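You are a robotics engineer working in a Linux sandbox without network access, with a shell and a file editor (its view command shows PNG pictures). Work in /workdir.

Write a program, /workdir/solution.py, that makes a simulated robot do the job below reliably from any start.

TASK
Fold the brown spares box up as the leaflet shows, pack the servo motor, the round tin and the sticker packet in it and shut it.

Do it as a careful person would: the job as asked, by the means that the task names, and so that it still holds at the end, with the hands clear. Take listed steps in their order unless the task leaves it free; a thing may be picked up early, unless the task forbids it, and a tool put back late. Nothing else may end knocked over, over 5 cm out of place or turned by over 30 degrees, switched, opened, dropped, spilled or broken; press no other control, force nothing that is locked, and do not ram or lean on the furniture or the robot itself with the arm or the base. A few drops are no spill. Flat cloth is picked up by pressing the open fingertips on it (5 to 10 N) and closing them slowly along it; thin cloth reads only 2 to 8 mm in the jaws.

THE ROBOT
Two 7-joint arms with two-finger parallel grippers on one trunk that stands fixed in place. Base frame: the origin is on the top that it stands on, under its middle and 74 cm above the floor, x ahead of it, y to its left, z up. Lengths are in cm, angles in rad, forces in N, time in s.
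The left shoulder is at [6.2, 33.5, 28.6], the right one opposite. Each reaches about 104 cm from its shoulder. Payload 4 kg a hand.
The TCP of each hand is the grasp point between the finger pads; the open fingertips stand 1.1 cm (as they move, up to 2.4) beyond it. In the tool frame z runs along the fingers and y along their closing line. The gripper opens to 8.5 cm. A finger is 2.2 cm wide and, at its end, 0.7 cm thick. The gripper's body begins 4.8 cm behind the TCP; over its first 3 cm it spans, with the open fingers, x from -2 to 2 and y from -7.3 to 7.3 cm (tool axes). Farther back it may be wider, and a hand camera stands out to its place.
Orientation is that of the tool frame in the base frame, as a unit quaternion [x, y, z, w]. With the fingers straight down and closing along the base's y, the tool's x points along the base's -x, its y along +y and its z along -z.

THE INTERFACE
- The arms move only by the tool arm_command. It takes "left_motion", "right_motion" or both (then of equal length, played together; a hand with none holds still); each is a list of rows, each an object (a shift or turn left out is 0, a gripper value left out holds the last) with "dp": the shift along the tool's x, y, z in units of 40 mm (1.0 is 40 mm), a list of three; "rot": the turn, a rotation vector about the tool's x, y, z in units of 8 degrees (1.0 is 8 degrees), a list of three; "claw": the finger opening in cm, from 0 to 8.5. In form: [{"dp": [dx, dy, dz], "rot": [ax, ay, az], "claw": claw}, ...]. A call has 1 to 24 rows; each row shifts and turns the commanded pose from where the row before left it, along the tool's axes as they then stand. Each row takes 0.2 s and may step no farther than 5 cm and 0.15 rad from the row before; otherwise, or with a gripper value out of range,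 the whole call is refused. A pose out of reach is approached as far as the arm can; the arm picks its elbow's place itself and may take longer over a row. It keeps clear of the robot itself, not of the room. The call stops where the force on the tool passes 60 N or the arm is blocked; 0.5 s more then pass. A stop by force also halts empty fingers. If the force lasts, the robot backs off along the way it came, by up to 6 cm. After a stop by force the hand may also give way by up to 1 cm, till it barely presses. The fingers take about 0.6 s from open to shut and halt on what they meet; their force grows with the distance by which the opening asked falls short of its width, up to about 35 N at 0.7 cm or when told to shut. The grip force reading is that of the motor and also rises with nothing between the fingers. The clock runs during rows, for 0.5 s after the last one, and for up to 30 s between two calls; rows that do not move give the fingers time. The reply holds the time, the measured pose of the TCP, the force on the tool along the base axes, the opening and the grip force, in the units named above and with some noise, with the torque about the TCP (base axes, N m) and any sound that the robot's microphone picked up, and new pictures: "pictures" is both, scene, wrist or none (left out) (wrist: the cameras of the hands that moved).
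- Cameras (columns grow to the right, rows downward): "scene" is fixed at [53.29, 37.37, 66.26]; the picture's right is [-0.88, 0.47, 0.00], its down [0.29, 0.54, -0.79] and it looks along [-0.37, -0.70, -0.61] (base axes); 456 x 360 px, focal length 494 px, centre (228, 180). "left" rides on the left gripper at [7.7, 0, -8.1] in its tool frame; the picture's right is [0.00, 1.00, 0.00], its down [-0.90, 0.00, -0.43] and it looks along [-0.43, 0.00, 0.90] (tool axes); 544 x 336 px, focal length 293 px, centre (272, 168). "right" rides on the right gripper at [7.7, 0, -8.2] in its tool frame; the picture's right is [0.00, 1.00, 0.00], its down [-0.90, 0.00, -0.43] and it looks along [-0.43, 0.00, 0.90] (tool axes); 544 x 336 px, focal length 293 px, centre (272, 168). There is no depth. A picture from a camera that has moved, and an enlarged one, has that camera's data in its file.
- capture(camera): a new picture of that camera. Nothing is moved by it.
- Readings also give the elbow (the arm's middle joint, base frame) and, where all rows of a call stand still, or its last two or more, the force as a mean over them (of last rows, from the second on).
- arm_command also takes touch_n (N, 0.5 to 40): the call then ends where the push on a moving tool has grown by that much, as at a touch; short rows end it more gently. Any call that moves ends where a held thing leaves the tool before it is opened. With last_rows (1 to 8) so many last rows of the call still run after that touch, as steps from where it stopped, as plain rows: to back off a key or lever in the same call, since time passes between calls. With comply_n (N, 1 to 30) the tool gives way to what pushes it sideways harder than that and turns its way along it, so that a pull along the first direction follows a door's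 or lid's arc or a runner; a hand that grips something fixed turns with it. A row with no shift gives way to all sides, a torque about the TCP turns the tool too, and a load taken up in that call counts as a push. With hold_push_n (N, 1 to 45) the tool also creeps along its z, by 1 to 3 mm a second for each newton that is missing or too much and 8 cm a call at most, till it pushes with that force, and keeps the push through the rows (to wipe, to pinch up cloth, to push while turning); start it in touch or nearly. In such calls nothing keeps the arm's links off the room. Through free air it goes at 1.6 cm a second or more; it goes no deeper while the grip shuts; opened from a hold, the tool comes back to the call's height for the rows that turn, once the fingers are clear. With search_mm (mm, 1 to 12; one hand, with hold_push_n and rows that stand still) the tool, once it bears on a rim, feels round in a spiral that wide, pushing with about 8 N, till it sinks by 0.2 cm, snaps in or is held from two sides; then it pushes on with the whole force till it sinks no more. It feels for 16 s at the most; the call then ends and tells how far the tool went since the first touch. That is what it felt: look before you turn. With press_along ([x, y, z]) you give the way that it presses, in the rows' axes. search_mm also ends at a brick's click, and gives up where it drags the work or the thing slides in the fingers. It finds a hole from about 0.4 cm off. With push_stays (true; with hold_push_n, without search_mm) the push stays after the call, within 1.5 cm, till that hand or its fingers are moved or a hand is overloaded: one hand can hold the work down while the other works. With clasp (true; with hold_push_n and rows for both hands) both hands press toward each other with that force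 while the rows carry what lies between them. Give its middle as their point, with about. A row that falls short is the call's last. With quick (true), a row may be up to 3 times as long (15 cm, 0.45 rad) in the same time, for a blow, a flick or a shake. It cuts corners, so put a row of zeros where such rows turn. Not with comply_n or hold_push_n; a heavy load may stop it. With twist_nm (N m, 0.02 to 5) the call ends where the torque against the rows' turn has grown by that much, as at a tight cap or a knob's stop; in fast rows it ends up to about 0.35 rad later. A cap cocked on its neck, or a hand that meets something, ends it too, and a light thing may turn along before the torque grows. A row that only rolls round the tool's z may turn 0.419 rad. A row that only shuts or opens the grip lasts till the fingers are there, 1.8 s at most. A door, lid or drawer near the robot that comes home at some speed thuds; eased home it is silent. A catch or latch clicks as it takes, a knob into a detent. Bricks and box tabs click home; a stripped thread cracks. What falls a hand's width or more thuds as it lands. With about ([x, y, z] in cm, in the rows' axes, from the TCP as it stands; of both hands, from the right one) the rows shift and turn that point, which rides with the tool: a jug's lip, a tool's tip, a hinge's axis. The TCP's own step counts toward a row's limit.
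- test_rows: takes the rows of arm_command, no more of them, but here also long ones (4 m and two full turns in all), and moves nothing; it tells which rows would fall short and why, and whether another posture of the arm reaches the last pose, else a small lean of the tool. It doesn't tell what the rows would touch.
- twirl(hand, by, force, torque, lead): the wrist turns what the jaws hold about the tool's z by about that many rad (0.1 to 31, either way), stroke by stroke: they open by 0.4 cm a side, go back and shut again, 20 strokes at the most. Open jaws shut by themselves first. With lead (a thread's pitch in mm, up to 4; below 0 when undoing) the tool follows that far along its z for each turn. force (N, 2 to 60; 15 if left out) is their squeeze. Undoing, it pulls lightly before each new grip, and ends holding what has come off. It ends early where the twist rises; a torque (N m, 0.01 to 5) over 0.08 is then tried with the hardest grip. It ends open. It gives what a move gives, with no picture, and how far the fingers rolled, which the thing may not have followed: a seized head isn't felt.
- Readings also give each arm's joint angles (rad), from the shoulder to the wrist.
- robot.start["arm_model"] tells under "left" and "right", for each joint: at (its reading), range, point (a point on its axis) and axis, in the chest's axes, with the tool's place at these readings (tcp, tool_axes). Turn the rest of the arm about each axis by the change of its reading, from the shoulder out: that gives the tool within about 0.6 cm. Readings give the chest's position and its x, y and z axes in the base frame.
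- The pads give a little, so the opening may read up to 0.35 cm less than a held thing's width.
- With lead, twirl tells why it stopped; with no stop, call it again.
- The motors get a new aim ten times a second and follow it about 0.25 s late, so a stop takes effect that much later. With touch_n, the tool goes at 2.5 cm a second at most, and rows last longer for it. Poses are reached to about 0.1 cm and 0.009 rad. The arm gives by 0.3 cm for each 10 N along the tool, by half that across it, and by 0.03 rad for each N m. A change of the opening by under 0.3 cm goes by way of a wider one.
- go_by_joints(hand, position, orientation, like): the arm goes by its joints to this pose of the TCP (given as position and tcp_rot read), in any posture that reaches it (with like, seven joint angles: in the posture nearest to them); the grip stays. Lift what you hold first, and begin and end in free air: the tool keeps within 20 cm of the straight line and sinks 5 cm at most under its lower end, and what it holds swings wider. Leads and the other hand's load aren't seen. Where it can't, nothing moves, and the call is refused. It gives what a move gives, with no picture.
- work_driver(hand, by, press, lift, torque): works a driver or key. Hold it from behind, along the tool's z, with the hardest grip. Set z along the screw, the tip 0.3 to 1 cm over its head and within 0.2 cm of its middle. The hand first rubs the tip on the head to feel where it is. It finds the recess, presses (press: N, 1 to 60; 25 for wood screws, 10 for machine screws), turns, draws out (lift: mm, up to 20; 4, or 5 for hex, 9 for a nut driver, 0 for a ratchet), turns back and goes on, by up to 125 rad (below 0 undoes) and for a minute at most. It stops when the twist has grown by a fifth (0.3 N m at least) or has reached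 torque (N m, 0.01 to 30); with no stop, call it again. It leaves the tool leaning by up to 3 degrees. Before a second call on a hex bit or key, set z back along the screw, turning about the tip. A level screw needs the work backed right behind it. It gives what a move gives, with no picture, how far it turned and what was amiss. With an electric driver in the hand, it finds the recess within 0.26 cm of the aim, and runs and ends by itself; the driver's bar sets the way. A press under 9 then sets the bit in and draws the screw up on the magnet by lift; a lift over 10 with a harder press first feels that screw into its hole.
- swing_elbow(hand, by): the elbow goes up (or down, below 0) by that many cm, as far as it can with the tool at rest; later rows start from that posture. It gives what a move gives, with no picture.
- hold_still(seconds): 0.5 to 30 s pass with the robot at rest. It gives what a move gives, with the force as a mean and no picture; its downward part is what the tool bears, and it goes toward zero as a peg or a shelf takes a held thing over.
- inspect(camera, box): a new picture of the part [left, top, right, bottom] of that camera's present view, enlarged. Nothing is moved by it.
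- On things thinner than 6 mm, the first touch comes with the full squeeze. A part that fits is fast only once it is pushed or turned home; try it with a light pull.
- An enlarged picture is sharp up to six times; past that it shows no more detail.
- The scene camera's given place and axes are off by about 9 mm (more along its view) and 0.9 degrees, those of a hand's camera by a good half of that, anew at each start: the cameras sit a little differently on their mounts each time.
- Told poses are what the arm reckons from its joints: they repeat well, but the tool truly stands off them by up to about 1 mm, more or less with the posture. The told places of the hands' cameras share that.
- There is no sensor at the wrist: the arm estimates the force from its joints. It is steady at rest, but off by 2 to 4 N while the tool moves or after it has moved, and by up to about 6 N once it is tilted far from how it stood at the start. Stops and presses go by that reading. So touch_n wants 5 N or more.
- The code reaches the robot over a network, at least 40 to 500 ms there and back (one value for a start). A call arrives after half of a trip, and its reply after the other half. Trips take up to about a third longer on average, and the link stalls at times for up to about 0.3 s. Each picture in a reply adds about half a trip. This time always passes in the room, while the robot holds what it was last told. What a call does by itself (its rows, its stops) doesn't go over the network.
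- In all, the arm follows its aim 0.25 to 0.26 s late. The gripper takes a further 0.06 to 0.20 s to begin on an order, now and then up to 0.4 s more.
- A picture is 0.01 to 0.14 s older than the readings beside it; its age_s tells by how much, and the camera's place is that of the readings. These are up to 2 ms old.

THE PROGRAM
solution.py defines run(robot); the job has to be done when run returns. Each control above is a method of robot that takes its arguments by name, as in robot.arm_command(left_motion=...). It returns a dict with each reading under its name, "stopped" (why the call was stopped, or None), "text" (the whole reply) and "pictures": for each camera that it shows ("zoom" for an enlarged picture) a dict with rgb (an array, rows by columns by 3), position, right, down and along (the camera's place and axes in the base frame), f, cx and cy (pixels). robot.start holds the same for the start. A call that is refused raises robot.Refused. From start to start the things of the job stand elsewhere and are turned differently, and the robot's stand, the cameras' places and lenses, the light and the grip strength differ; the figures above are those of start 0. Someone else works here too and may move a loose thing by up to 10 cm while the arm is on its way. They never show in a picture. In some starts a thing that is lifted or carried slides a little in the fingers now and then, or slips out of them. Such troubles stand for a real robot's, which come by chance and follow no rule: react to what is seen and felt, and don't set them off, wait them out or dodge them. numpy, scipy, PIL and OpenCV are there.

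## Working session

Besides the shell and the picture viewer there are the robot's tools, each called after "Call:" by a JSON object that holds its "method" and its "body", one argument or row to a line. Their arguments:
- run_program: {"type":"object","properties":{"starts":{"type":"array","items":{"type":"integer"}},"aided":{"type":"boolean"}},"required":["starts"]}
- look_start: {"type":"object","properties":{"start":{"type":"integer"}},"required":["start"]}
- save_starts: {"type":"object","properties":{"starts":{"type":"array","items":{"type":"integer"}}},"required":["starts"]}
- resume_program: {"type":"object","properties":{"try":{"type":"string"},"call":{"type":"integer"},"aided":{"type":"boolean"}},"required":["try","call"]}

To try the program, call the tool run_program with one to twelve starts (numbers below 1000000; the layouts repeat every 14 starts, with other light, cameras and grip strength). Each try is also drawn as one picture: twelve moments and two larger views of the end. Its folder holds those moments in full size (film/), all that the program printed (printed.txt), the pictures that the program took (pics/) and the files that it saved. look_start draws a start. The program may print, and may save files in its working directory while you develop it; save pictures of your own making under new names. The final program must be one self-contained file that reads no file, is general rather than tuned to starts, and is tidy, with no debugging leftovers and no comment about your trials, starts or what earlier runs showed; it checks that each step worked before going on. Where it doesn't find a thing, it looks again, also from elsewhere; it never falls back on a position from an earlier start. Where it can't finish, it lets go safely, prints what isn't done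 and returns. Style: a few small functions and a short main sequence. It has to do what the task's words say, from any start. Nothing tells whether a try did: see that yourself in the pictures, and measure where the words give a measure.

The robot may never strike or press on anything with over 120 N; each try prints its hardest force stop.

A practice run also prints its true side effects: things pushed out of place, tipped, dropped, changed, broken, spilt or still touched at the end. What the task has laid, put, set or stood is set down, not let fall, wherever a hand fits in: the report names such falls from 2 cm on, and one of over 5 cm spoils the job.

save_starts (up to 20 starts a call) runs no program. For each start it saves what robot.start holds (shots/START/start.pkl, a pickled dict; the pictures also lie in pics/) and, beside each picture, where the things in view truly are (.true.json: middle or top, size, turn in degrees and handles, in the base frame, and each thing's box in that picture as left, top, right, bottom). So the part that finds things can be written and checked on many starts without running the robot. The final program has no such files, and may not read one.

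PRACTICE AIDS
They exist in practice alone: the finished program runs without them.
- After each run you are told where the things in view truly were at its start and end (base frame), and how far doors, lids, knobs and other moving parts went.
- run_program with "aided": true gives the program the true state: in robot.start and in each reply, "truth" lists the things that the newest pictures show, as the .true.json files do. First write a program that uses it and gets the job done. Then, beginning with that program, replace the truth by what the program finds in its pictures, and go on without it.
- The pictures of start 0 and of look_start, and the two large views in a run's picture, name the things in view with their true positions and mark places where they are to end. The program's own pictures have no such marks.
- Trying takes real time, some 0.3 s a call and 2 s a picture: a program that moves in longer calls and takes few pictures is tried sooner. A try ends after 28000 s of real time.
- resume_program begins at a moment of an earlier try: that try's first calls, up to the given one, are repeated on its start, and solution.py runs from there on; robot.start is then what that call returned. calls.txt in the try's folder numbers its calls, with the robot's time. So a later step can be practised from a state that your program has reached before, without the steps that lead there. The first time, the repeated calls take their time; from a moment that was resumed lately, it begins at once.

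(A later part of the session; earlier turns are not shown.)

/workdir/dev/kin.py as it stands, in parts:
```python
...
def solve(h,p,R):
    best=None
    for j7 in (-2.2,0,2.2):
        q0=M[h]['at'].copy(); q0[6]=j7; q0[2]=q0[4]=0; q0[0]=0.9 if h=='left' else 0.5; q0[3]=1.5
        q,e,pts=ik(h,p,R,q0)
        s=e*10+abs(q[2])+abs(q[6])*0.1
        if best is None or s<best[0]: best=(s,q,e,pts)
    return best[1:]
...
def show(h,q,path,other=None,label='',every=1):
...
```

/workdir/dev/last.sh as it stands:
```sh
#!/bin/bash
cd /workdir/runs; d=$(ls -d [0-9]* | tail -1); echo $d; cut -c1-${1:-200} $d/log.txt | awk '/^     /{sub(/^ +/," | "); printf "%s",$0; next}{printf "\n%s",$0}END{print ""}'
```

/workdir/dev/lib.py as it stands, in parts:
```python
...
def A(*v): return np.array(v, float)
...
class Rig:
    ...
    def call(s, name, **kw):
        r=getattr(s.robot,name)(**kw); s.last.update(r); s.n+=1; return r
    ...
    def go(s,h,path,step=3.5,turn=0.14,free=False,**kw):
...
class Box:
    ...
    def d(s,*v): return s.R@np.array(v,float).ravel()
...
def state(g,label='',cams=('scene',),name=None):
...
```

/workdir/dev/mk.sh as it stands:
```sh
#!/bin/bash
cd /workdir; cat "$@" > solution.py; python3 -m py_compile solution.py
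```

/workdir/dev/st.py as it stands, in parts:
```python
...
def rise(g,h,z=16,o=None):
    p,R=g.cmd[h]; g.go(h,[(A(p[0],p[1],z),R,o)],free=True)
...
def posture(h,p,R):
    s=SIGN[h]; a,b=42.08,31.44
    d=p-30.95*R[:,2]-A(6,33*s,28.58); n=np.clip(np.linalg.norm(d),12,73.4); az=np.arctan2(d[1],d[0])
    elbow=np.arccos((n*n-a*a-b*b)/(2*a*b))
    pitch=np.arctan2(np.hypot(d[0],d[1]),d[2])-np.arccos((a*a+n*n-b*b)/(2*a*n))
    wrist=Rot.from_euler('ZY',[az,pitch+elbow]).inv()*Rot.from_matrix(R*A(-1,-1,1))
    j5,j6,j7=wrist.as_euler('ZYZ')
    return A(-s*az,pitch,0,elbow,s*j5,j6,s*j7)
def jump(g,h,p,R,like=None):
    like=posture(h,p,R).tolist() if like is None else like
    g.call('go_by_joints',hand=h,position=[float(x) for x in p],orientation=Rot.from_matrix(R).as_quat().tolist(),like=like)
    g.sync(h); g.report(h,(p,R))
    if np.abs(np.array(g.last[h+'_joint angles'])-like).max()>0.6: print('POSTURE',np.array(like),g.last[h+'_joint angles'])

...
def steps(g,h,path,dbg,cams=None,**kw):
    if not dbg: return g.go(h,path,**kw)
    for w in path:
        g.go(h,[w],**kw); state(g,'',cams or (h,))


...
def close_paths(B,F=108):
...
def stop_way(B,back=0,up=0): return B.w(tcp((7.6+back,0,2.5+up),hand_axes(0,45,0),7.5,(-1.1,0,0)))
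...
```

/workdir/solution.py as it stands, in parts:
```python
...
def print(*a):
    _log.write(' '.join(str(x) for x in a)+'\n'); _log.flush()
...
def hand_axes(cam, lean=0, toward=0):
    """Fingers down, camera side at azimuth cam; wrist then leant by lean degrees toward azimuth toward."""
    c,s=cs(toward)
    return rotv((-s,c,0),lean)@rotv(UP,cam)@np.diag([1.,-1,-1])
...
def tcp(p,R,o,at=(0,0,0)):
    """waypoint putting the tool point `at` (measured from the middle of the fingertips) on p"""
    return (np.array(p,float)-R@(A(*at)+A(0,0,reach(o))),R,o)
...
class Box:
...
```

View /workdir/pics/leaf.png

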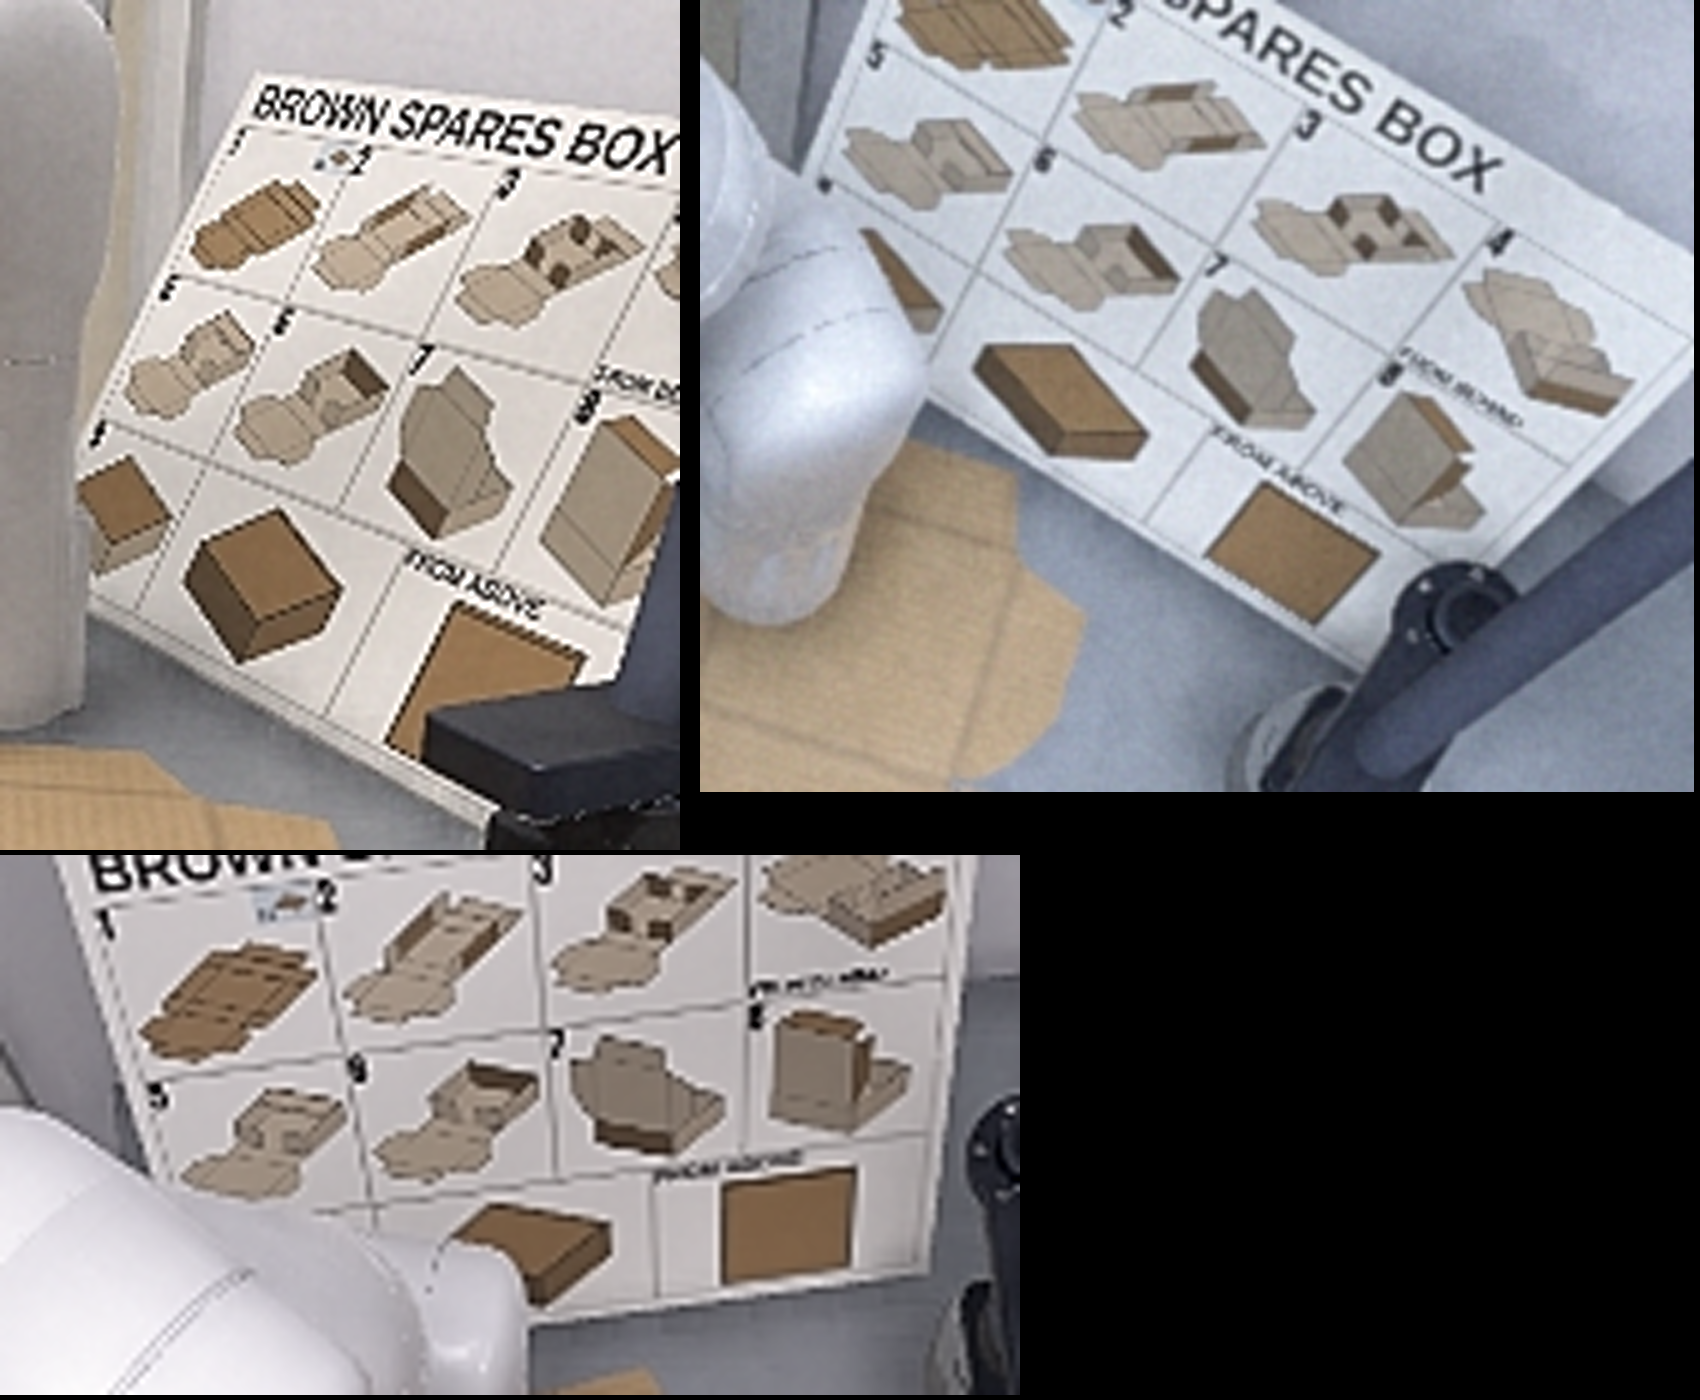

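View /workdir/runs/027_start1/film.png

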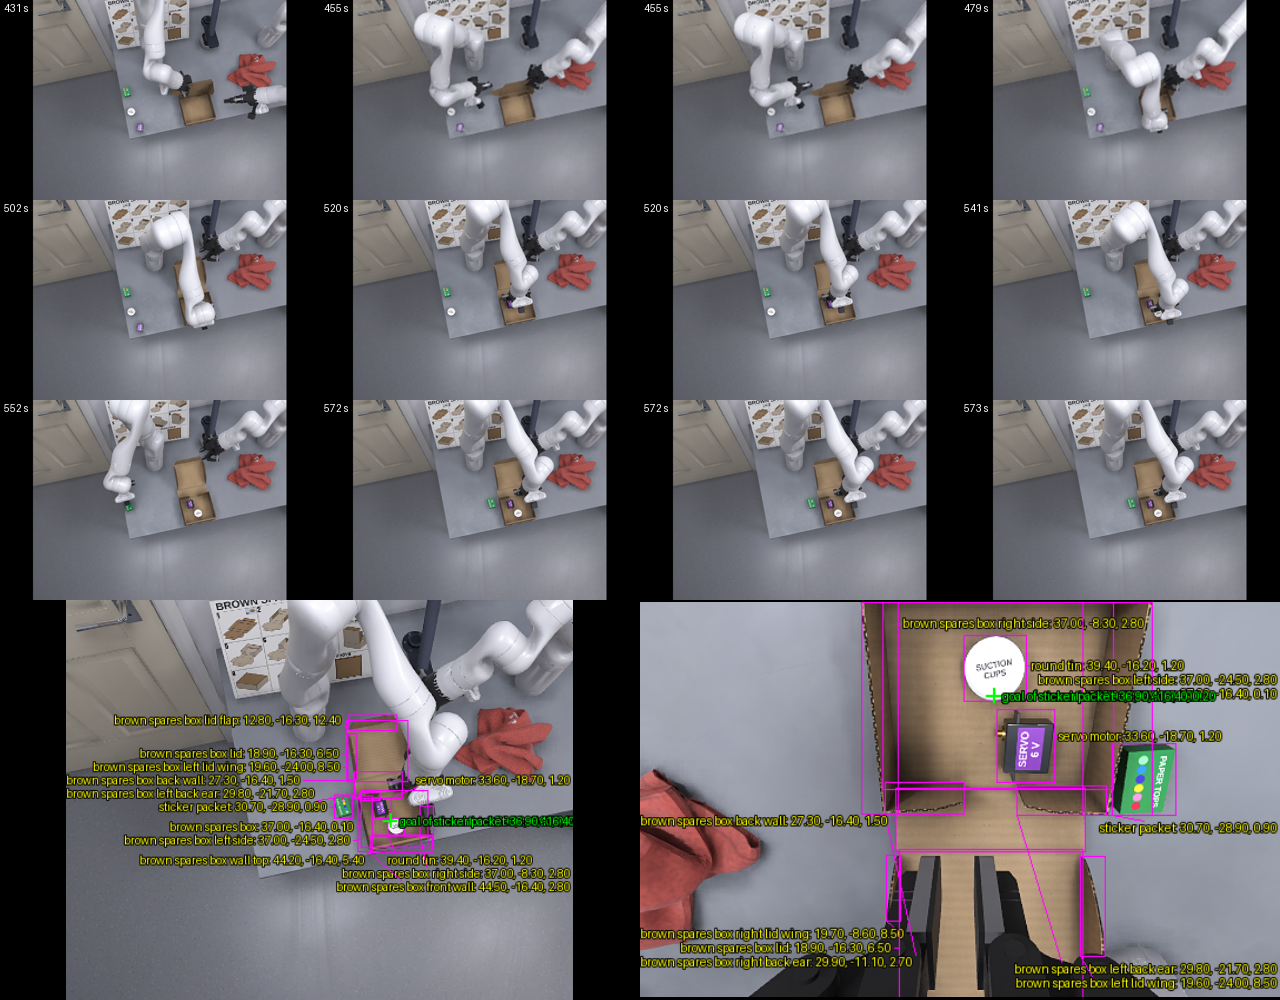

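```bash
cd /workdir; cat >> dev/st.py <<'E'
def back_way(B,back=0,up=0,v=-2): return B.w(tcp((-7.6-back,v,3.2+up),hand_axes(180),7.5,(-1.1,0,0)))
E
cat > /tmp/c5.py <<'E'
import sys; sys.path.insert(0,'/workdir/dev')
from kin import *
exec(open('/workdir/dev/st.py').read())
for gx in (37,34):
    B=Box((gx,-16.4),0)
    for h,w in (('right',stop_way(B)),('right',back_way(B)),('right',back_way(B,2,6,-12))): print(posture(h,*w[:2]),solve(h,*w[:2])[:2])
    up,over,tuck,down=close_paths(B)
    print(posture('left',*up[0][:2]))
    q=show('left',posture('left',*up[0][:2]),up+over,stop_way(B),every=1)
    q=show('left',q,over[-2:]+tuck+down,back_way(B),every=2)
E
python3 /tmp/c5.py; sed -n 345,350p runs/027_start1/calls.txt | cut -c1-200; cat runs/026_start1/solution.py | tail -25; cat runs/025_start1/solution.py | tail -22
```

```text
[ 0.26  1.21  0.    1.01 -0.18  1.69 -0.21] (array([ 0.26,  1.21,  0.  ,  1.01, -0.18,  1.69, -0.21]), np.float64(2.605576988860497e-14))
[ 0.58  0.47  0.    2.43 -0.    0.25  2.56] (array([ 0.55,  0.47, -0.03,  2.43,  0.05,  0.25,  2.51]), np.float64(6.555321733510461e-14))
[ 0.22  0.18  0.    2.52 -0.    0.44  2.92] (array([-0.07,  0.19, -0.33,  2.51,  0.14,  0.45,  2.76]), np.float64(3.178338169236285e-14))
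[ 1.23  0.22  0.    2.27 -1.23  0.2  -1.64]
 holder [ 0.3  1.2  0.   1.  -0.2  1.7 -0.2] e=0.0
 l [ 15. -11.  19.] [ 1.2  0.2 -0.   2.3 -1.2  0.2 -1.6] e=0.0 other 14.9 pole 8 elbow [10. 25. 70.]
 l [ 15. -11.  10.] [ 1.4  0.5  0.2  2.4 -2.4  0.4 -0.4] e=0.0 other 16.8 pole 5 elbow [10. 13. 65.]
 l [ 17. -11.  10.] [ 1.3  0.5  0.2  2.4 -2.3  0.4 -0.5] e=0.0 other 17.2 pole 7 elbow [12. 13. 65.]
 l [ 19. -11.  13.] [ 1.1  0.4  0.   2.3 -2.1  0.3 -0.7] e=0.0 other 16.9 pole 9 elbow [14. 18. 67.]
 l [ 22. -11.  15.] [ 0.9  0.4 -0.2  2.2 -1.7  0.2 -1. ] e=0.0 other 15.8 pole 12 elbow [16. 21. 68.]
 l [ 24. -11.  17.] [ 0.8  0.4 -0.1  2.2 -1.3  0.3 -1.3] e=0.0 other 14.8 pole 15 elbow [16. 22. 68.]
 l [ 28. -11.  17.] [ 0.8  0.4 -0.1  2.1 -1.2  0.4 -1.4] e=0.0 other 14.4 pole 18 elbow [17. 22. 68.]
 l [ 31. -11.  18.] [ 0.8  0.4 -0.   2.1 -1.1  0.4 -1.4] e=0.0 other 13.3 pole 21 elbow [18. 22. 67.]
 l [ 34. -11.  17.] [ 0.8  0.4 -0.   2.  -1.1  0.5 -1.4] e=0.0 other 10.7 pole 21 elbow [20. 21. 67.]
 l [ 35. -13.  17.] [ 0.9  0.5  0.1  1.9 -0.8  0.6 -1.7] e=0.0 other 9.1 pole 18 elbow [18. 18. 66.]
 l [ 36. -14.  17.] [ 1.   0.5  0.3  1.7 -0.6  0.7 -1.9] e=0.0 other 7.6 pole 15 elbow [18. 14. 64.]
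 l [ 38. -15.  16.] [ 1.1  0.6  0.3  1.6 -0.6  0.8 -2. ] e=0.0 other 6.1 pole 15 elbow [18. 12. 63.]
 l [ 39. -15.  16.] [ 1.   0.6  0.3  1.6 -0.6  0.8 -2. ] e=0.0 other 4.7 pole 15 elbow [19. 12. 63.]
 l [ 41. -15.  15.] [ 1.   0.7  0.3  1.5 -0.6  0.8 -2. ] e=0.0 other 2.7 pole 17 elbow [21. 11. 61.]
 l [ 42. -15.  13.] [ 0.9  0.7  0.3  1.5 -0.6  0.9 -1.9] e=0.0 other 0.7 pole 18 elbow [23. 11. 60.]
 l [ 43. -15.  12.] [ 0.9  0.8  0.2  1.4 -0.7  1.  -1.9] e=0.0 other -0.5 pole 19 elbow [26. 10. 58.]
 holder [ 0.6  0.5 -0.   2.4  0.1  0.2  2.5] e=0.0
 l [ 42. -15.  13.] [ 0.9  0.7  0.3  1.5 -0.6  0.9 -1.9] e=0.0 other 3.3 pole 18 elbow [23. 11. 60.]
 l [ 43. -15.  11.] [ 0.9  0.8  0.2  1.4 -0.7  0.9 -1.9] e=0.0 other 4.4 pole 19 elbow [26. 10. 58.]
 l [ 42. -15.  12.] [ 0.8  0.8  0.2  1.3 -0.7  1.1 -1.9] e=0.0 other 4.9 pole 20 elbow [27. 10. 57.]
 l [ 42. -15.  12.] [ 0.7  0.9  0.2  1.2 -0.7  1.3 -2. ] e=0.0 other 5.3 pole 22 elbow [31. 10. 54.]
 l [ 43. -15.  10.] [ 0.7  1.   0.2  1.  -0.7  1.4 -2. ] e=0.0 other 6.4 pole 23 elbow [35. 10. 50.]
 l [ 43. -15.   8.] [ 0.7  1.1  0.2  1.  -0.7  1.4 -2. ] e=0.0 other 6.8 pole 23 elbow [36. 10. 48.]
 l [ 43. -15.  10.] [ 1.   0.7  0.3  1.5 -0.7  0.7 -1.9] e=0.0 other 3.9 pole 17 elbow [23. 10. 59.]
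 l [ 43. -15.   8.] [ 1.   0.7  0.3  1.6 -0.7  0.5 -1.8] e=0.0 other 3.5 pole 16 elbow [22.  9. 59.]
[ 0.27  1.15  0.    1.16 -0.19  1.6  -0.2 ] (array([ 0.27,  1.15,  0.  ,  1.16, -0.19,  1.6 , -0.2 ]), np.float64(3.8735509267686066e-14))
[ 0.65  0.45  0.    2.5  -0.    0.19  2.49] (array([ 0.61,  0.45, -0.04,  2.5 ,  0.1 ,  0.19,  2.4 ]), np.float64(4.0271169924949224e-14))
[ 0.26  0.12  0.    2.6  -0.    0.42  2.88] (array([-0.02,  0.13, -0.3 ,  2.53,  0.09,  0.43,  2.78]), np.float64(4.294298968773961))
[ 1.34  0.2   0.    2.29 -1.23  0.14 -1.72]
 holder [ 0.3  1.1  0.   1.2 -0.2  1.6 -0.2] e=0.0
 l [ 12. -11.  19.] [ 1.3  0.2 -0.   2.3 -1.2  0.1 -1.7] e=0.0 other 15.4 pole 5 elbow [ 9. 25. 70.]
 l [ 12. -11.  10.] [ 1.6  0.5  0.4  2.4 -2.4  0.5 -0.5] e=0.0 other 16.4 pole 3 elbow [ 6. 12. 65.]
 l [ 14. -11.  10.] [ 1.5  0.5  0.3  2.4 -2.4  0.5 -0.5] e=0.0 other 16.6 pole 4 elbow [ 7. 12. 65.]
 l [ 16. -11.  13.] [ 1.4  0.4  0.2  2.4 -2.1  0.4 -0.7] e=0.0 other 17.0 pole 7 elbow [10. 17. 67.]
 l [ 19. -11.  15.] [ 1.2  0.3  0.1  2.3 -1.8  0.3 -1. ] e=0.0 other 16.2 pole 9 elbow [12. 20. 68.]
 l [ 21. -11.  17.] [ 1.1  0.3  0.1  2.2 -1.5  0.3 -1.2] e=0.0 other 15.5 pole 12 elbow [13. 21. 68.]
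 l [ 25. -11.  17.] [ 1.1  0.3  0.1  2.2 -1.3  0.4 -1.3] e=0.0 other 14.9 pole 15 elbow [13. 21. 68.]
 l [ 28. -11.  18.] [ 1.   0.4  0.2  2.1 -1.2  0.5 -1.3] e=0.0 other 13.3 pole 18 elbow [15. 20. 68.]
 l [ 31. -11.  17.] [ 1.   0.4  0.2  2.1 -1.2  0.5 -1.3] e=0.0 other 10.7 pole 18 elbow [16. 19. 67.]
 l [ 32. -13.  17.] [ 1.1  0.5  0.3  1.9 -0.9  0.6 -1.7] e=0.0 other 9.1 pole 15 elbow [15. 17. 66.]
 l [ 33. -14.  17.] [ 1.2  0.5  0.4  1.8 -0.7  0.7 -1.9] e=0.0 other 7.6 pole 12 elbow [14. 13. 65.]
 l [ 35. -15.  16.] [ 1.2  0.6  0.5  1.7 -0.7  0.8 -2. ] e=0.0 other 6.1 pole 11 elbow [15. 11. 64.]
 l [ 36. -15.  16.] [ 1.2  0.6  0.4  1.7 -0.7  0.8 -1.9] e=0.0 other 4.7 pole 12 elbow [16. 11. 63.]
 l [ 38. -15.  15.] [ 1.1  0.6  0.4  1.6 -0.7  0.8 -1.9] e=0.0 other 2.7 pole 13 elbow [18. 10. 62.]
 l [ 39. -15.  13.] [ 1.1  0.7  0.4  1.5 -0.8  0.9 -1.9] e=0.0 other 0.7 pole 15 elbow [20.  9. 61.]
 l [ 40. -15.  12.] [ 1.   0.8  0.4  1.5 -0.8  0.9 -1.9] e=0.0 other -0.5 pole 16 elbow [22.  9. 59.]
 holder [ 0.6  0.5 -0.   2.5  0.1  0.2  2.4] e=0.0
 l [ 39. -15.  13.] [ 1.1  0.7  0.4  1.5 -0.8  0.9 -1.9] e=0.0 other 3.3 pole 15 elbow [20.  9. 60.]
 l [ 40. -15.  11.] [ 1.   0.8  0.4  1.5 -0.8  0.9 -1.8] e=0.0 other 4.4 pole 16 elbow [22.  9. 59.]
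 l [ 39. -15.  12.] [ 0.9  0.8  0.4  1.4 -0.8  1.1 -1.9] e=0.0 other 4.9 pole 18 elbow [24.  9. 58.]
 l [ 39. -15.  12.] [ 0.9  0.9  0.3  1.3 -0.8  1.3 -1.9] e=0.0 other 5.3 pole 20 elbow [28.  9. 55.]
 l [ 40. -15.  10.] [ 0.8  1.   0.3  1.2 -0.8  1.4 -1.9] e=0.0 other 6.4 pole 21 elbow [32.  8. 51.]
 l [ 40. -15.   8.] [ 0.8  1.   0.3  1.1 -0.9  1.4 -1.9] e=0.0 other 6.8 pole 21 elbow [33.  8. 50.]
 l [ 40. -15.  10.] [ 1.1  0.7  0.4  1.6 -0.8  0.7 -1.8] e=0.0 other 3.9 pole 14 elbow [20.  9. 60.]
 l [ 40. -15.   8.] [ 1.1  0.7  0.4  1.7 -0.8  0.5 -1.7] e=0.0 other 3.5 pole 13 elbow [19.  8. 60.]
345 571.2 s arm_command
346 572.2 s arm_command
347 572.4 s capture
348 572.6 s capture
    g.call('hold_still',seconds=1); print('weight',g.force(h)-f0)
    Q=rotv(UP,B.az-az); q=B.p(*slot,0.2)+Q@(p-c)
    g.go(h,[(q+UP*10,Q@R,0),(q+UP*1.0,Q@R,0)],step=2.5)
    touch(g,h,1.6,5); p,R=g.cmd[h]; o=g.last[h+'_opening']+1.2
    g.go(h,[(p,R,o)]*3+[(p-R[:,2]*12,R,o)],step=2)
def main(robot):
    g=Rig(robot); B=Box((36.8,-16.7),0); g.verbose=1; h='left'; r='right'
    up,over,tuck,down=close_paths(B)
    grip_front(g,r,B)
    g.go(h,up[:2],step=1.5); state(g,'go',(h,'right')); g.verbose=0
    steps(g,h,up[2:],True,(h,r),step=1.0); g.verbose=1
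    state(g,'over',('scene',h,'right'),'a')
    g.go(r,[front_way(B,r,2.0)]*3); state(g,'open',(h,r))
    g.go(r,[front_way(B,r,2.0,5),(B.p(12,-14,14),g.cmd[r][1],2)],step=1.5); state(g,'let go',(h,r))
    g.verbose=0; steps(g,h,over,True,(h,r),step=1.0); g.verbose=2
    g.go(r,[(B.p(2,-24,20),hand_axes(-90),7.5)])
    jump(g,r,B.p(-6,-20,20),hand_axes(180),[0,0.2,0,2.2,0,0.7,2.9])
    g.go(r,[stop_way(B,2.5,16),stop_way(B,2.5),stop_way(B)],step=2); state(g,'stop',(h,r,'scene'),'b')
    g.verbose=0
    steps(g,h,tuck+down,True,(h,r),step=0.7,turn=0.06)
    g.verbose=1
    state(g,'down',('scene',h,'right'),'c')
    rise(g,h,14); state(g,'free',(h,r)); rise(g,r,14)
    g.call('hold_still',seconds=10)
    state(g,'end',('scene',h,'right'),'d')
    h='right'
    T=state(g,'',('scene',)); x=T[name]; c=A(*x['centre'][:2],0)
    az,lean=pick_axes(h,c,x['yaw'],name=='round tin'); print(name,az,lean)
    R=hand_axes(az,lean,az); low=UP*(0.35+1.1*cs(lean)[1])
    p=tcp(c+low-R[:,2]*0+A(*cs(az),0)*-0.6*np.tan(np.radians(lean)),R,width)[0]
    jump(g,h,p+UP*14,R,[-np.radians(np.degrees(np.arctan2(*(c-SHOULDER[h])[1::-1]))),0.4,0,2.1,0,0.8,0])
    g.go(h,[(p+UP*10,R,8.5)]*2); g.snap(h,name[:5]); g.call('hold_still',seconds=1); f0=g.force(h)
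    g.go(h,[(p,R,7.5)],step=2); g.go(h,[(p,R,0)]*4); g.go(h,[(p+UP*10,R,0)],step=2)
    g.call('hold_still',seconds=1); print('weight',g.force(h)-f0)
    Q=rotv(UP,B.az-az); q=B.p(*slot,0.2)+Q@(p-c)
    g.go(h,[(q+UP*10,Q@R,0),(q+UP*1.0,Q@R,0)],step=2.5)
    touch(g,h,1.6,5); p,R=g.cmd[h]; o=g.last[h+'_opening']+1.2
    g.go(h,[(p,R,o)]*3+[(p-R[:,2]*12,R,o)],step=2)
def main(robot):
    g=Rig(robot); B=Box((36.9,-16.3),0); g.verbose=2; r='right'
    g.go(r,[front_way(B,r,2.5)]*3+[front_way(B,r,2.5,14)]); state(g,'let go',(r,))
    pack(g,B,'servo motor',(-3.4,-2.7),4.2); g.verbose=1
    pack(g,B,'round tin',(2.6,0),4.3)
    pack(g,B,'sticker packet',(-3.4,2.7),3.6)
    rise(g,r,20)
    T=state(g,'end',('scene','right'),'c')
    for k in ('servo motor','round tin','sticker packet'): print(k,B.local(T[k]['centre']),T[k]['yaw'],T[k]['tilt'])
```

```bash
cd /workdir; cat > dev/e11.py <<'E'
def main(robot):
    g=Rig(robot); B=Box((37.0,-16.4),0); g.verbose=1; h='left'; r='right'
    up,over,tuck,down=close_paths(B)
    p,R=g.cmd[h]; print(p); g.go(h,[(p+A(0,3,5),R,8.5)])
    w=stop_way(B,3,10); jump(g,r,w[0],w[1]); g.go(r,[stop_way(B,2),stop_way(B,0.1)],step=1.5)
    jump(g,h,up[0][0]+A(0,2,5),up[0][1])
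    g.go(h,up[:2],step=1.5); state(g,'go',(h,r)); g.verbose=0
    steps(g,h,up[2:]+over[:2],True,(h,r),step=1.0); g.verbose=1
    state(g,'over',('scene',h,r),'a')
    p,R=g.cmd[r]; g.go(r,[(p+B.d(4,-4,0),R,7.5),(p+B.d(4,-20,10),R,7.5)],step=2); state(g,'let go',(h,'scene'))
    g.verbose=0; steps(g,h,over[2:],True,(h,),step=1.0); g.verbose=2
    w=back_way(B,0,14,-15); jump(g,r,w[0],w[1])
    g.go(r,[back_way(B,2,7,-8),back_way(B,2),back_way(B,0.1)],step=2); state(g,'stop',(h,r,'scene'),'b')
    g.verbose=0
    steps(g,h,tuck+down,True,(h,r),step=0.7,turn=0.06)
    g.verbose=1
    state(g,'down',('scene',h,r),'c')
    rise(g,h,14); state(g,'free',(h,r)); g.go(r,[back_way(B,2),back_way(B,2,10)])
    g.call('hold_still',seconds=10)
    state(g,'end',('scene',h,r),'d')
E
dev/mk.sh dev/lib.py dev/st.py dev/e11.py
```

```text
(no output)
```

Call:
{"method": "resume_program", "body": {
  "try": "027_start1",
  "call": 348,
  "aided": true
}}

```text
start 1: the program ran to its end; ended at 663 s after 109 calls; force stops 1, the hardest at 90 N; side effects: sticker pack on the floor; spares lid is still touched; sticker pack was dropped, not set down; picture: runs/028_start1/film.png
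truly, at the start (base frame, cm): brown spares box middle [25.2, -27.7, 0.1], turned 110.0 degrees; servo motor middle [40.3, -48.0, 1.0], turned -19.0 degrees; brown spares box inside top [25.1, -27.7, 0.2], turned 110.0 degrees; round tin middle [30.9, -51.2, 1.0], turned -116.0 degrees; sticker packet middle [19.1, -51.6, 0.9], turned -176.0 degrees; brown spares box right front ear middle [31.1, -14.2, 0.1], turned to -0.0 degrees (shut 90.0, open 0.0); brown spares box inner wall middle [40.1, -22.3, 0.1], turned to -0.0 degrees (shut 90.0, open 0.0); brown spares box wall top middle [37.5, -23.3, 0.1], turned to -0.0 degrees (shut 90.0, open 0.0); brown spares box front wall middle [34.7, -24.3, 0.1], turned to -0.0 degrees (shut 90.0, open 0.0); brown spares box right side middle [21.6, -17.6, 0.1], turned to -0.0 degrees (shut 90.0, open 0.0); red t-shirt middle [22.5, 19.8, 2.6], its own corners (two of the hem, then the upper outer ends) [[28.0, 22.1, 0.6], [25.4, 17.4, 0.2], [21.6, 23.1, 0.1], [22.6, 5.2, 0.7]], the middle of its top edge [18.5, 16.0, 0.2], 20% lying open; brown spares box left front ear middle [38.4, -34.3, 0.1], turned to -0.0 degrees (shut 90.0, open 0.0); brown spares box left side middle [28.9, -37.8, 0.1], turned to -0.0 degrees (shut 90.0, open 0.0); brown spares box right back ear middle [12.1, -21.0, 0.1], turned to 0.0 degrees (shut 90.0, open 0.0); brown spares box left back ear middle [19.4, -41.2, 0.1], turned to 0.0 degrees (shut 90.0, open 0.0); brown spares box back wall middle [15.7, -31.1, 0.1], turned to -0.0 degrees (shut 90.0, open 0.0)
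truly, at the end (base frame, cm): brown spares box middle [38.3, -15.2, 0.1], turned 94.0 degrees; round tin middle [41.4, -13.6, 1.2], turned -74.0 degrees; brown spares box lid flap middle [43.1, -14.8, 13.6], turned to -17.4 degrees (shut 90.0, open 0.0); brown spares box wall top middle [45.5, -14.6, 5.4], turned to 88.7 degrees (shut 90.0, open 0.0); brown spares box lid middle [35.4, -15.4, 8.6], turned to 79.6 degrees (shut 90.0, open 0.0); brown spares box inner wall middle [45.2, -14.6, 2.8], turned to 90.5 degrees (shut 90.0, open 0.0); brown spares box front wall middle [45.8, -14.6, 2.8], turned to 89.5 degrees (shut 90.0, open 0.0); brown spares box left lid wing middle [37.3, -22.6, 7.0], turned to 101.7 degrees (shut 90.0, open 0.0); brown spares box right lid wing middle [36.1, -7.9, 7.0], turned to 100.2 degrees (shut 90.0, open 0.0); brown spares box back wall middle [30.0, -15.8, 2.6], turned to 71.5 degrees (shut 90.0, open 0.0); brown spares box left side middle [38.9, -23.3, 2.8], turned to 89.1 degrees (shut 90.0, open 0.0); brown spares box left back ear middle [34.5, -23.1, 2.7], turned to 168.8 degrees (shut 90.0, open 0.0); red t-shirt middle [22.5, 19.8, 2.6], its own corners (two of the hem, then the upper outer ends) [[28.0, 22.1, 0.6], [25.4, 17.4, 0.2], [21.6, 23.1, 0.1], [22.6, 5.2, 0.7]], the middle of its top edge [18.5, 16.0, 0.2], 20% lying open; leaflet middle [-14.9, -30.7, 13.8], turned 88.0 degrees
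truly, parts that move: brown spares box right front ear turns from 90 (shut) to 0 (open) degrees: -0 at the start, -0 to 89.6 on the way, 89.6 at the end; brown spares box inner wall turns from 90 (shut) to 0 (open) degrees: -0 at the start, -0 to 90.5 on the way, 90.5 at the end; brown spares box wall top turns from 90 (shut) to 0 (open) degrees: -0 at the start, -0 to 89.5 on the way, 88.7 at the end; brown spares box front wall turns from 90 (shut) to 0 (open) degrees: -0 at the start, -0 to 90.5 on the way, 89.5 at the end; brown spares box right side turns from 90 (shut) to 0 (open) degrees: -0 at the start, -0 to 90 on the way, 89.1 at the end; brown spares box left front ear turns from 90 (shut) to 0 (open) degrees: -0 at the start, -0 to -0 on the way, -0 at the end; brown spares box left side turns from 90 (shut) to 0 (open) degrees: -0 at the start, -0 to 89.2 on the way, 89.1 at the end; brown spares box right back ear turns from 90 (shut) to 0 (open) degrees: 0 at the start, 0 to 172 on the way, 170 at the end
```

```bash
cd /workdir; dev/last.sh
```

```text
028_start1

[14.22 -9.6  21.01]
[1] L 14.2,-6.6,26.0 o 8.5
[2] R 49.4,-16.4,12.7 o 3.6
[3] R 46.5,-16.4,2.8 o 7.5
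   TEXT ['heard: thud']
[4] L 15.3,-9.4,24.3 o 8.5
[5] L 15.3,-11.4,9.9 o 8.5 | go S+=89 S-=89 BE+=94 BE-=91 FW=90 WT=89 IW=90 BW=26 LID=-1 W+=91 W-=93 FLAP=70 x=37.1 y=-13.1 z=0.1 yaw=89 | FW=90 BW=28 FLAP=83 x=37.4 | BW=38 FLAP=74 yaw=88 | BW=48 LID=2 FLAP=68 | BW=44 LID=22 FLAP=53 | BW=36 LID=46 FLAP=35 x=37.1 y=-12.9 | FW=90 LID=61 FLAP=21 | LID=74 FLAP=5 | LID=68 FLAP=3 y=-13.8 yaw=90 | BE+=102 BE-=101 FW=90 y=-14.7 z=0.3 yaw=93 tilt=1 | BE+=144 BE-=142 FW=90 LID=65 W+=101 W-=102 FLAP=22 x=36.5 y=-15.3 z=0.1 yaw=96 tilt=0 | BE+=153 BE-=151 W+=103 W-=104 | BE+=163 BE-=161 W-=105 | over S-=89 FW=90 WT=89 IW=90 BW=72 LID=64 W+=103 FLAP=22 x=36.5 y=-15.3 z=0.1 yaw=96
[47] R 50.6,-36.4,12.9 o 7.5 | let go S-=89 FW=90 WT=89 IW=90 BW=72 LID=64 W+=103 FLAP=22 x=36.5 y=-15.3 z=0.1 yaw=96 | LID=66 W+=102 | LID=68
[54] R 28.4,-31.3,18.6 F 3,-0,0 o 7.5 q 0.2,-0.0,0.2,2.3,0.0,0.8,3.1
[55] R 28.2,-18.4,4.7 o 7.5 q 0.6,0.5,0.0,2.4,-0.1,0.2,2.7 | stop S-=89 BE-=168 FW=90 WT=89 IW=90 BW=85 LID=63 W+=101 FLAP=22 x=37.5 y=-15.3 z=0.1 yaw=95 | BE-=169 LID=70 FLAP=17 | BW=76 LID=79 FLAP=2 yaw=96
   stopped: stopped in row 2 (left hand): the held thing left the tool; the commanded pose is now the measured one | BE-=170 W+=100 FLAP=-19 x=37.8 yaw=95 | BE-=171 LID=82 FLAP=-30 yaw=96 | BW=77 LID=78 FLAP=-21 yaw=95 | LID=82 FLAP=-20 | LID=85 W+=101 FLAP=-22 | LID=89 W+=103 | BW=75 W+=102 FLAP=-10 x=38.4 | BE+=172 BW=73 LID=93 W+=103 FLAP=-40 | FLAP=-48 | LID=99 W+=112 FLAP=-59 | BW=74 LID=102 W+=132 FLAP=-68 | down S+=89 S-=89 BE+=172 FW=90 WT=89 IW=90 BW=74 LID=102 W+=133 FLAP=-68 x=38.4 y=-15.3 z=0.1 yaw=95
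[102] L 42.7,-14.9,13.9 o 5.2 | free S+=89 S-=89 FW=90 WT=89 IW=90 BW=72 LID=80 W+=100 FLAP=-17 x=38.3 y=-15.2 z=0.1 yaw=94
[105] R 25.9,-18.5,14.6 e -0.4,-0.1,-0.0 o 7.5 | end S-=89 BE-=169 FW=90 WT=89 IW=90 BW=72 LID=80 W+=100 W-=102 FLAP=-17 x=38.3 y=-15.2 z=0.1 yaw=94
```

View /workdir/runs/028_start1/film.png

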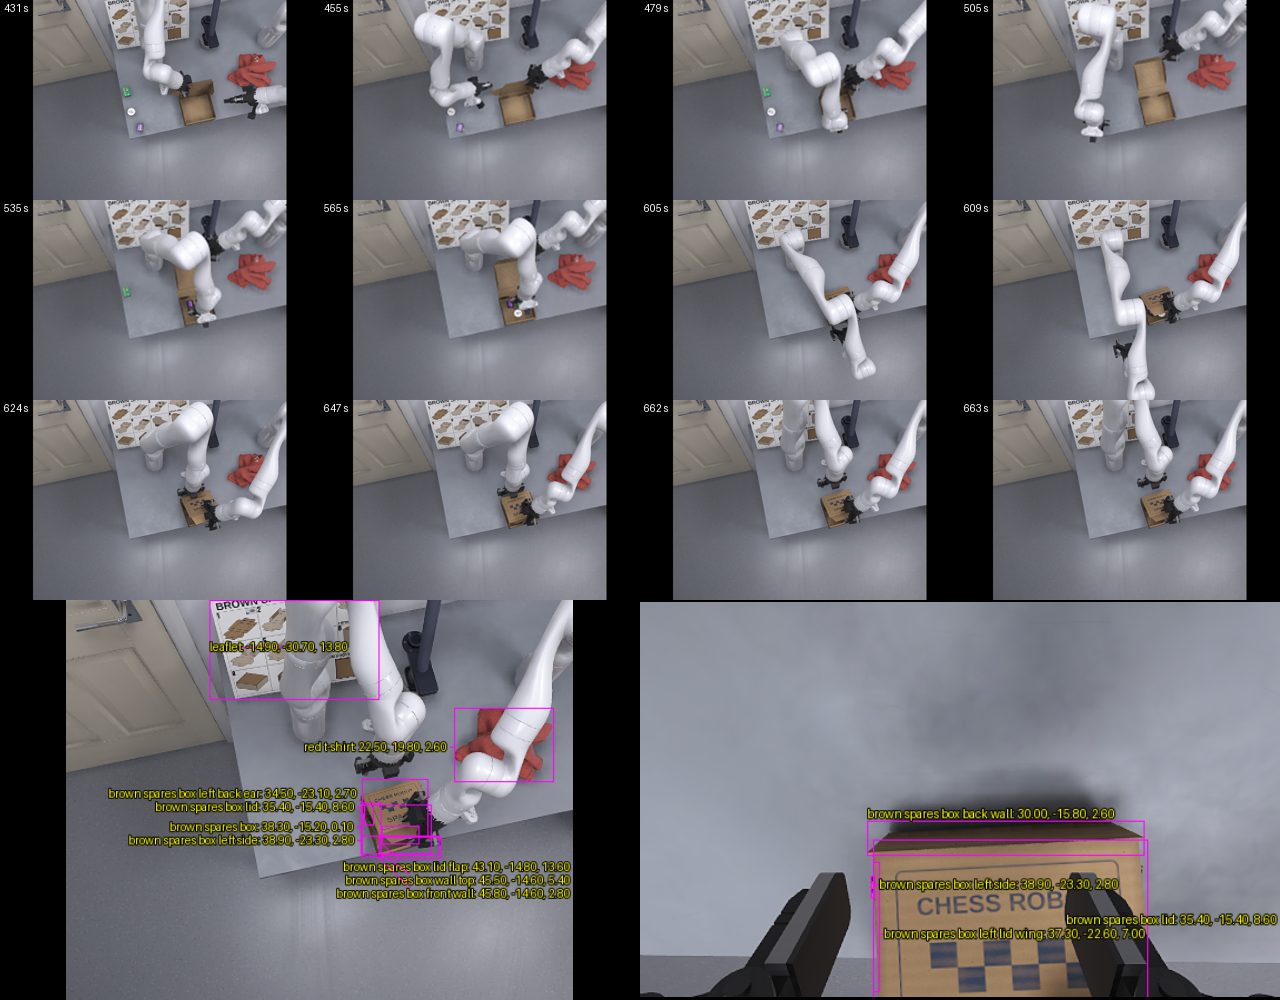

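```bash
cd /workdir; sed -n 345,360p runs/028_start1/calls.txt; grep -n "stop" runs/028_start1/calls.txt | head; cat runs/028_start1/printed.txt | head; ls runs/028_start1/pics | head -12; ls runs/028_start1/film
```

```text
345 570.5 s arm_command
346 571.5 s arm_command
347 571.6 s capture
348 571.8 s capture
349 573.4 s arm_command
350 577.2 s go_by_joints
351 579.7 s arm_command
352 581.4 s go_by_joints
353 584.6 s arm_command
354 584.7 s capture
355 584.9 s capture
356 586.0 s arm_command
357 586.1 s capture
358 586.3 s capture
359 587.8 s arm_command
360 587.9 s capture
397_right.json
397_right.png
403_left.json
403_left.png
404_right.json
404_right.png
406_left.json
406_left.png
407_right.json
407_right.png
409_left.json
409_left.png
00_431s.png
01_455s.png
02_479s.png
03_505s.png
04_535s.png
05_565s.png
06_605s.png
07_609s.png
08_624s.png
09_647s.png
10_662s.png
11_663s.png
```

```bash
cd /workdir; sed -n 305,348p runs/027_start1/calls.txt | awk '{printf "%s %s %s | ",$1,$2,$4}'; dev/mk.sh dev/lib.py dev/st.py dev/e11.py; cat runs/026_start1/log.txt | cut -c1-160 | head -30
```

```text
305 500.0 capture | 306 500.2 capture | 307 501.9 arm_command | 308 502.1 capture | 309 504.6 go_by_joints | 310 505.8 arm_command | 311 506.0 capture | 312 507.7 arm_command | 313 509.5 arm_command | 314 511.1 arm_command | 315 515.2 arm_command | 316 517.2 arm_command | 317 519.9 arm_command | 318 520.0 capture | 319 523.4 go_by_joints | 320 524.7 arm_command | 321 524.9 capture | 322 526.6 arm_command | 323 528.4 arm_command | 324 530.0 arm_command | 325 535.2 arm_command | 326 537.1 arm_command | 327 540.5 arm_command | 328 540.7 capture | 329 545.1 go_by_joints | 330 546.3 arm_command | 331 546.4 capture | 332 548.1 arm_command | 333 550.2 arm_command | 334 551.8 arm_command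 | 335 552.0 capture | 336 553.8 go_by_joints | 337 555.0 arm_command | 338 555.2 capture | 339 556.9 arm_command | 340 558.9 arm_command | 341 560.6 arm_command | 342 564.2 arm_command | 343 566.2 arm_command | 344 568.4 arm_command | 345 571.2 arm_command | 346 572.2 arm_command | 347 572.4 capture | 348 572.6 capture | [1] R 44.0,-28.1,14.5 o 1.2
[2] R 43.9,-21.2,4.7 o 3.5
[3] R 43.9,-21.3,4.7 o 0.6
[4] L 15.1,-11.7,9.8 o 8.5
     go S+=90 S-=89 FE-=90 BE+=93 BE-=91 FW=90 WT=88 BW=33 W+=77 W-=89 FLAP=63 x=36.7 y=-16.7 z=0.1 yaw=90
      BW=20 LID=23 W+=78
      IW=92 BW=37 LID=7
      LID=8
      LID=10
      LID=12
      LID=13
      LID=14
     
     
      LID=21
     over S+=90 S-=89 FE-=90 BE-=91 FW=90 WT=88 IW=93 LID=21 W+=78 W-=89 FLAP=63 x=36.8 y=-16.6 z=0.1 yaw=90
[40] R 44.0,-21.3,4.8 o 2.0
     open S+=90 S-=89 FE-=90 BE-=91 FW=90 WT=87 IW=93 LID=20 W+=78 W-=89 FLAP=63 x=36.8 y=-16.6 z=0.1 yaw=90
[43] R 48.9,-30.7,14.0 o 2.0
     let go S+=90 FE-=90 BE+=93 FW=90 WT=87 IW=93 BW=90 LID=20 W+=78 W-=89 FLAP=63 x=36.8 y=-16.6 z=0.1 yaw=90
      LID=22 x=38.1 y=-16.9 yaw=86
      LID=29 x=38.7 yaw=85
      LID=36 x=39.1 yaw=84
      FE+=90 W+=76 FLAP=65 x=40.4 y=-17.1 yaw=83
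[58] R 38.8,-40.7,20.0 o 7.5 q 0.0,0.2,0.3,2.0,-0.1,0.9,-1.3
[59] R 30.9,-36.7,20.0 o 7.5 q 1.8,-0.8,1.2,2.3,0.8,1.3,2.2
[60] R 28.0,-18.7,4.8 o 7.5 q 2.9,-0.7,2.2,2.5,1.2,0.6,1.4
     stop S+=89 S-=89 FE+=90 BE+=94 BE-=92 FW=90 WT=86 IW=93 BW=90 LID=40 W+=60 W-=89 FLAP=70 x=40.5 y=-17.1 z=0.1 yaw=83
      FLAP=82 x=40.7 yaw=82
      LID=31 W+=73 FLAP=101 x=41.1 y=-17.5 yaw=81
```

Call:
{"method": "resume_program", "body": {
  "try": "027_start1",
  "call": 328,
  "aided": true
}}

```text
start 1: the program ran to its end; ended at 632 s after 109 calls; force stops 0; side effects: none; picture: runs/029_start1/film.png
truly, at the start (base frame, cm): brown spares box middle [25.2, -27.7, 0.1], turned 110.0 degrees; servo motor middle [40.3, -48.0, 1.0], turned -19.0 degrees; brown spares box inside top [25.1, -27.7, 0.2], turned 110.0 degrees; round tin middle [30.9, -51.2, 1.0], turned -116.0 degrees; sticker packet middle [19.1, -51.6, 0.9], turned -176.0 degrees; brown spares box right front ear middle [31.1, -14.2, 0.1], turned to -0.0 degrees (shut 90.0, open 0.0); brown spares box inner wall middle [40.1, -22.3, 0.1], turned to -0.0 degrees (shut 90.0, open 0.0); brown spares box wall top middle [37.5, -23.3, 0.1], turned to -0.0 degrees (shut 90.0, open 0.0); brown spares box front wall middle [34.7, -24.3, 0.1], turned to -0.0 degrees (shut 90.0, open 0.0); brown spares box right side middle [21.6, -17.6, 0.1], turned to -0.0 degrees (shut 90.0, open 0.0); red t-shirt middle [22.5, 19.8, 2.6], its own corners (two of the hem, then the upper outer ends) [[28.0, 22.1, 0.6], [25.4, 17.4, 0.2], [21.6, 23.1, 0.1], [22.6, 5.2, 0.7]], the middle of its top edge [18.5, 16.0, 0.2], 20% lying open; brown spares box left front ear middle [38.4, -34.3, 0.1], turned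 to -0.0 degrees (shut 90.0, open 0.0); brown spares box left side middle [28.9, -37.8, 0.1], turned to -0.0 degrees (shut 90.0, open 0.0); brown spares box right back ear middle [12.1, -21.0, 0.1], turned to 0.0 degrees (shut 90.0, open 0.0); brown spares box left back ear middle [19.4, -41.2, 0.1], turned to 0.0 degrees (shut 90.0, open 0.0); brown spares box back wall middle [15.7, -31.1, 0.1], turned to -0.0 degrees (shut 90.0, open 0.0)
truly, at the end (base frame, cm): sticker packet middle [19.1, -51.6, 0.9], turned -176.0 degrees; brown spares box wall top middle [45.4, -17.7, 5.4], turned to 89.2 degrees (shut 90.0, open 0.0); brown spares box lid middle [37.6, -17.4, 5.4], turned to 92.5 degrees (shut 90.0, open 0.0); brown spares box lid flap middle [44.7, -17.7, 3.1], turned to 87.3 degrees (shut 90.0, open 0.0); brown spares box inner wall middle [45.1, -17.7, 2.8], turned to 90.1 degrees (shut 90.0, open 0.0); brown spares box front wall middle [45.6, -17.7, 2.8], turned to 89.5 degrees (shut 90.0, open 0.0); brown spares box right lid wing middle [38.2, -9.7, 3.3], turned to 90.8 degrees (shut 90.0, open 0.0); brown spares box back wall middle [30.6, -17.2, 2.8], turned to 87.8 degrees (shut 90.0, open 0.0); brown spares box right side middle [38.4, -9.3, 2.8], turned to 89.8 degrees (shut 90.0, open 0.0); brown spares box left lid wing middle [37.7, -25.1, 3.3], turned to 92.4 degrees (shut 90.0, open 0.0); brown spares box left side middle [37.9, -25.6, 2.8], turned to 89.3 degrees (shut 90.0, open 0.0); red t-shirt middle [22.5, 19.8, 2.6], its own corners (two of the hem, then the upper outer ends) [[28.0, 22.1, 0.6], [25.4, 17.4, 0.2], [21.6, 23.1, 0.1], [22.6, 5.2, 0.7]], the middle of its top edge [18.5, 16.0, 0.2], 20% lying open; leaflet middle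 [-14.9, -30.7, 13.8], turned 88.0 degrees
truly, parts that move: brown spares box right front ear turns from 90 (shut) to 0 (open) degrees: -0 at the start, -0 to 89.6 on the way, 89.6 at the end; brown spares box inner wall turns from 90 (shut) to 0 (open) degrees: -0 at the start, -0 to 90.1 on the way, 90.1 at the end; brown spares box wall top turns from 90 (shut) to 0 (open) degrees: -0 at the start, -0 to 89.5 on the way, 89.2 at the end; brown spares box front wall turns from 90 (shut) to 0 (open) degrees: -0 at the start, -0 to 89.5 on the way, 89.5 at the end; brown spares box right side turns from 90 (shut) to 0 (open) degrees: -0 at the start, -0 to 90 on the way, 89.8 at the end; brown spares box left front ear turns from 90 (shut) to 0 (open) degrees: -0 at the start, -0 to -0 on the way, -0 at the end; brown spares box left side turns from 90 (shut) to 0 (open) degrees: -0 at the start, -0 to 89.3 on the way, 89.3 at the end; brown spares box right back ear turns from 90 (shut) to 0 (open) degrees: 0 at the start, 0 to 93.7 on the way, 89.5 at the end
```

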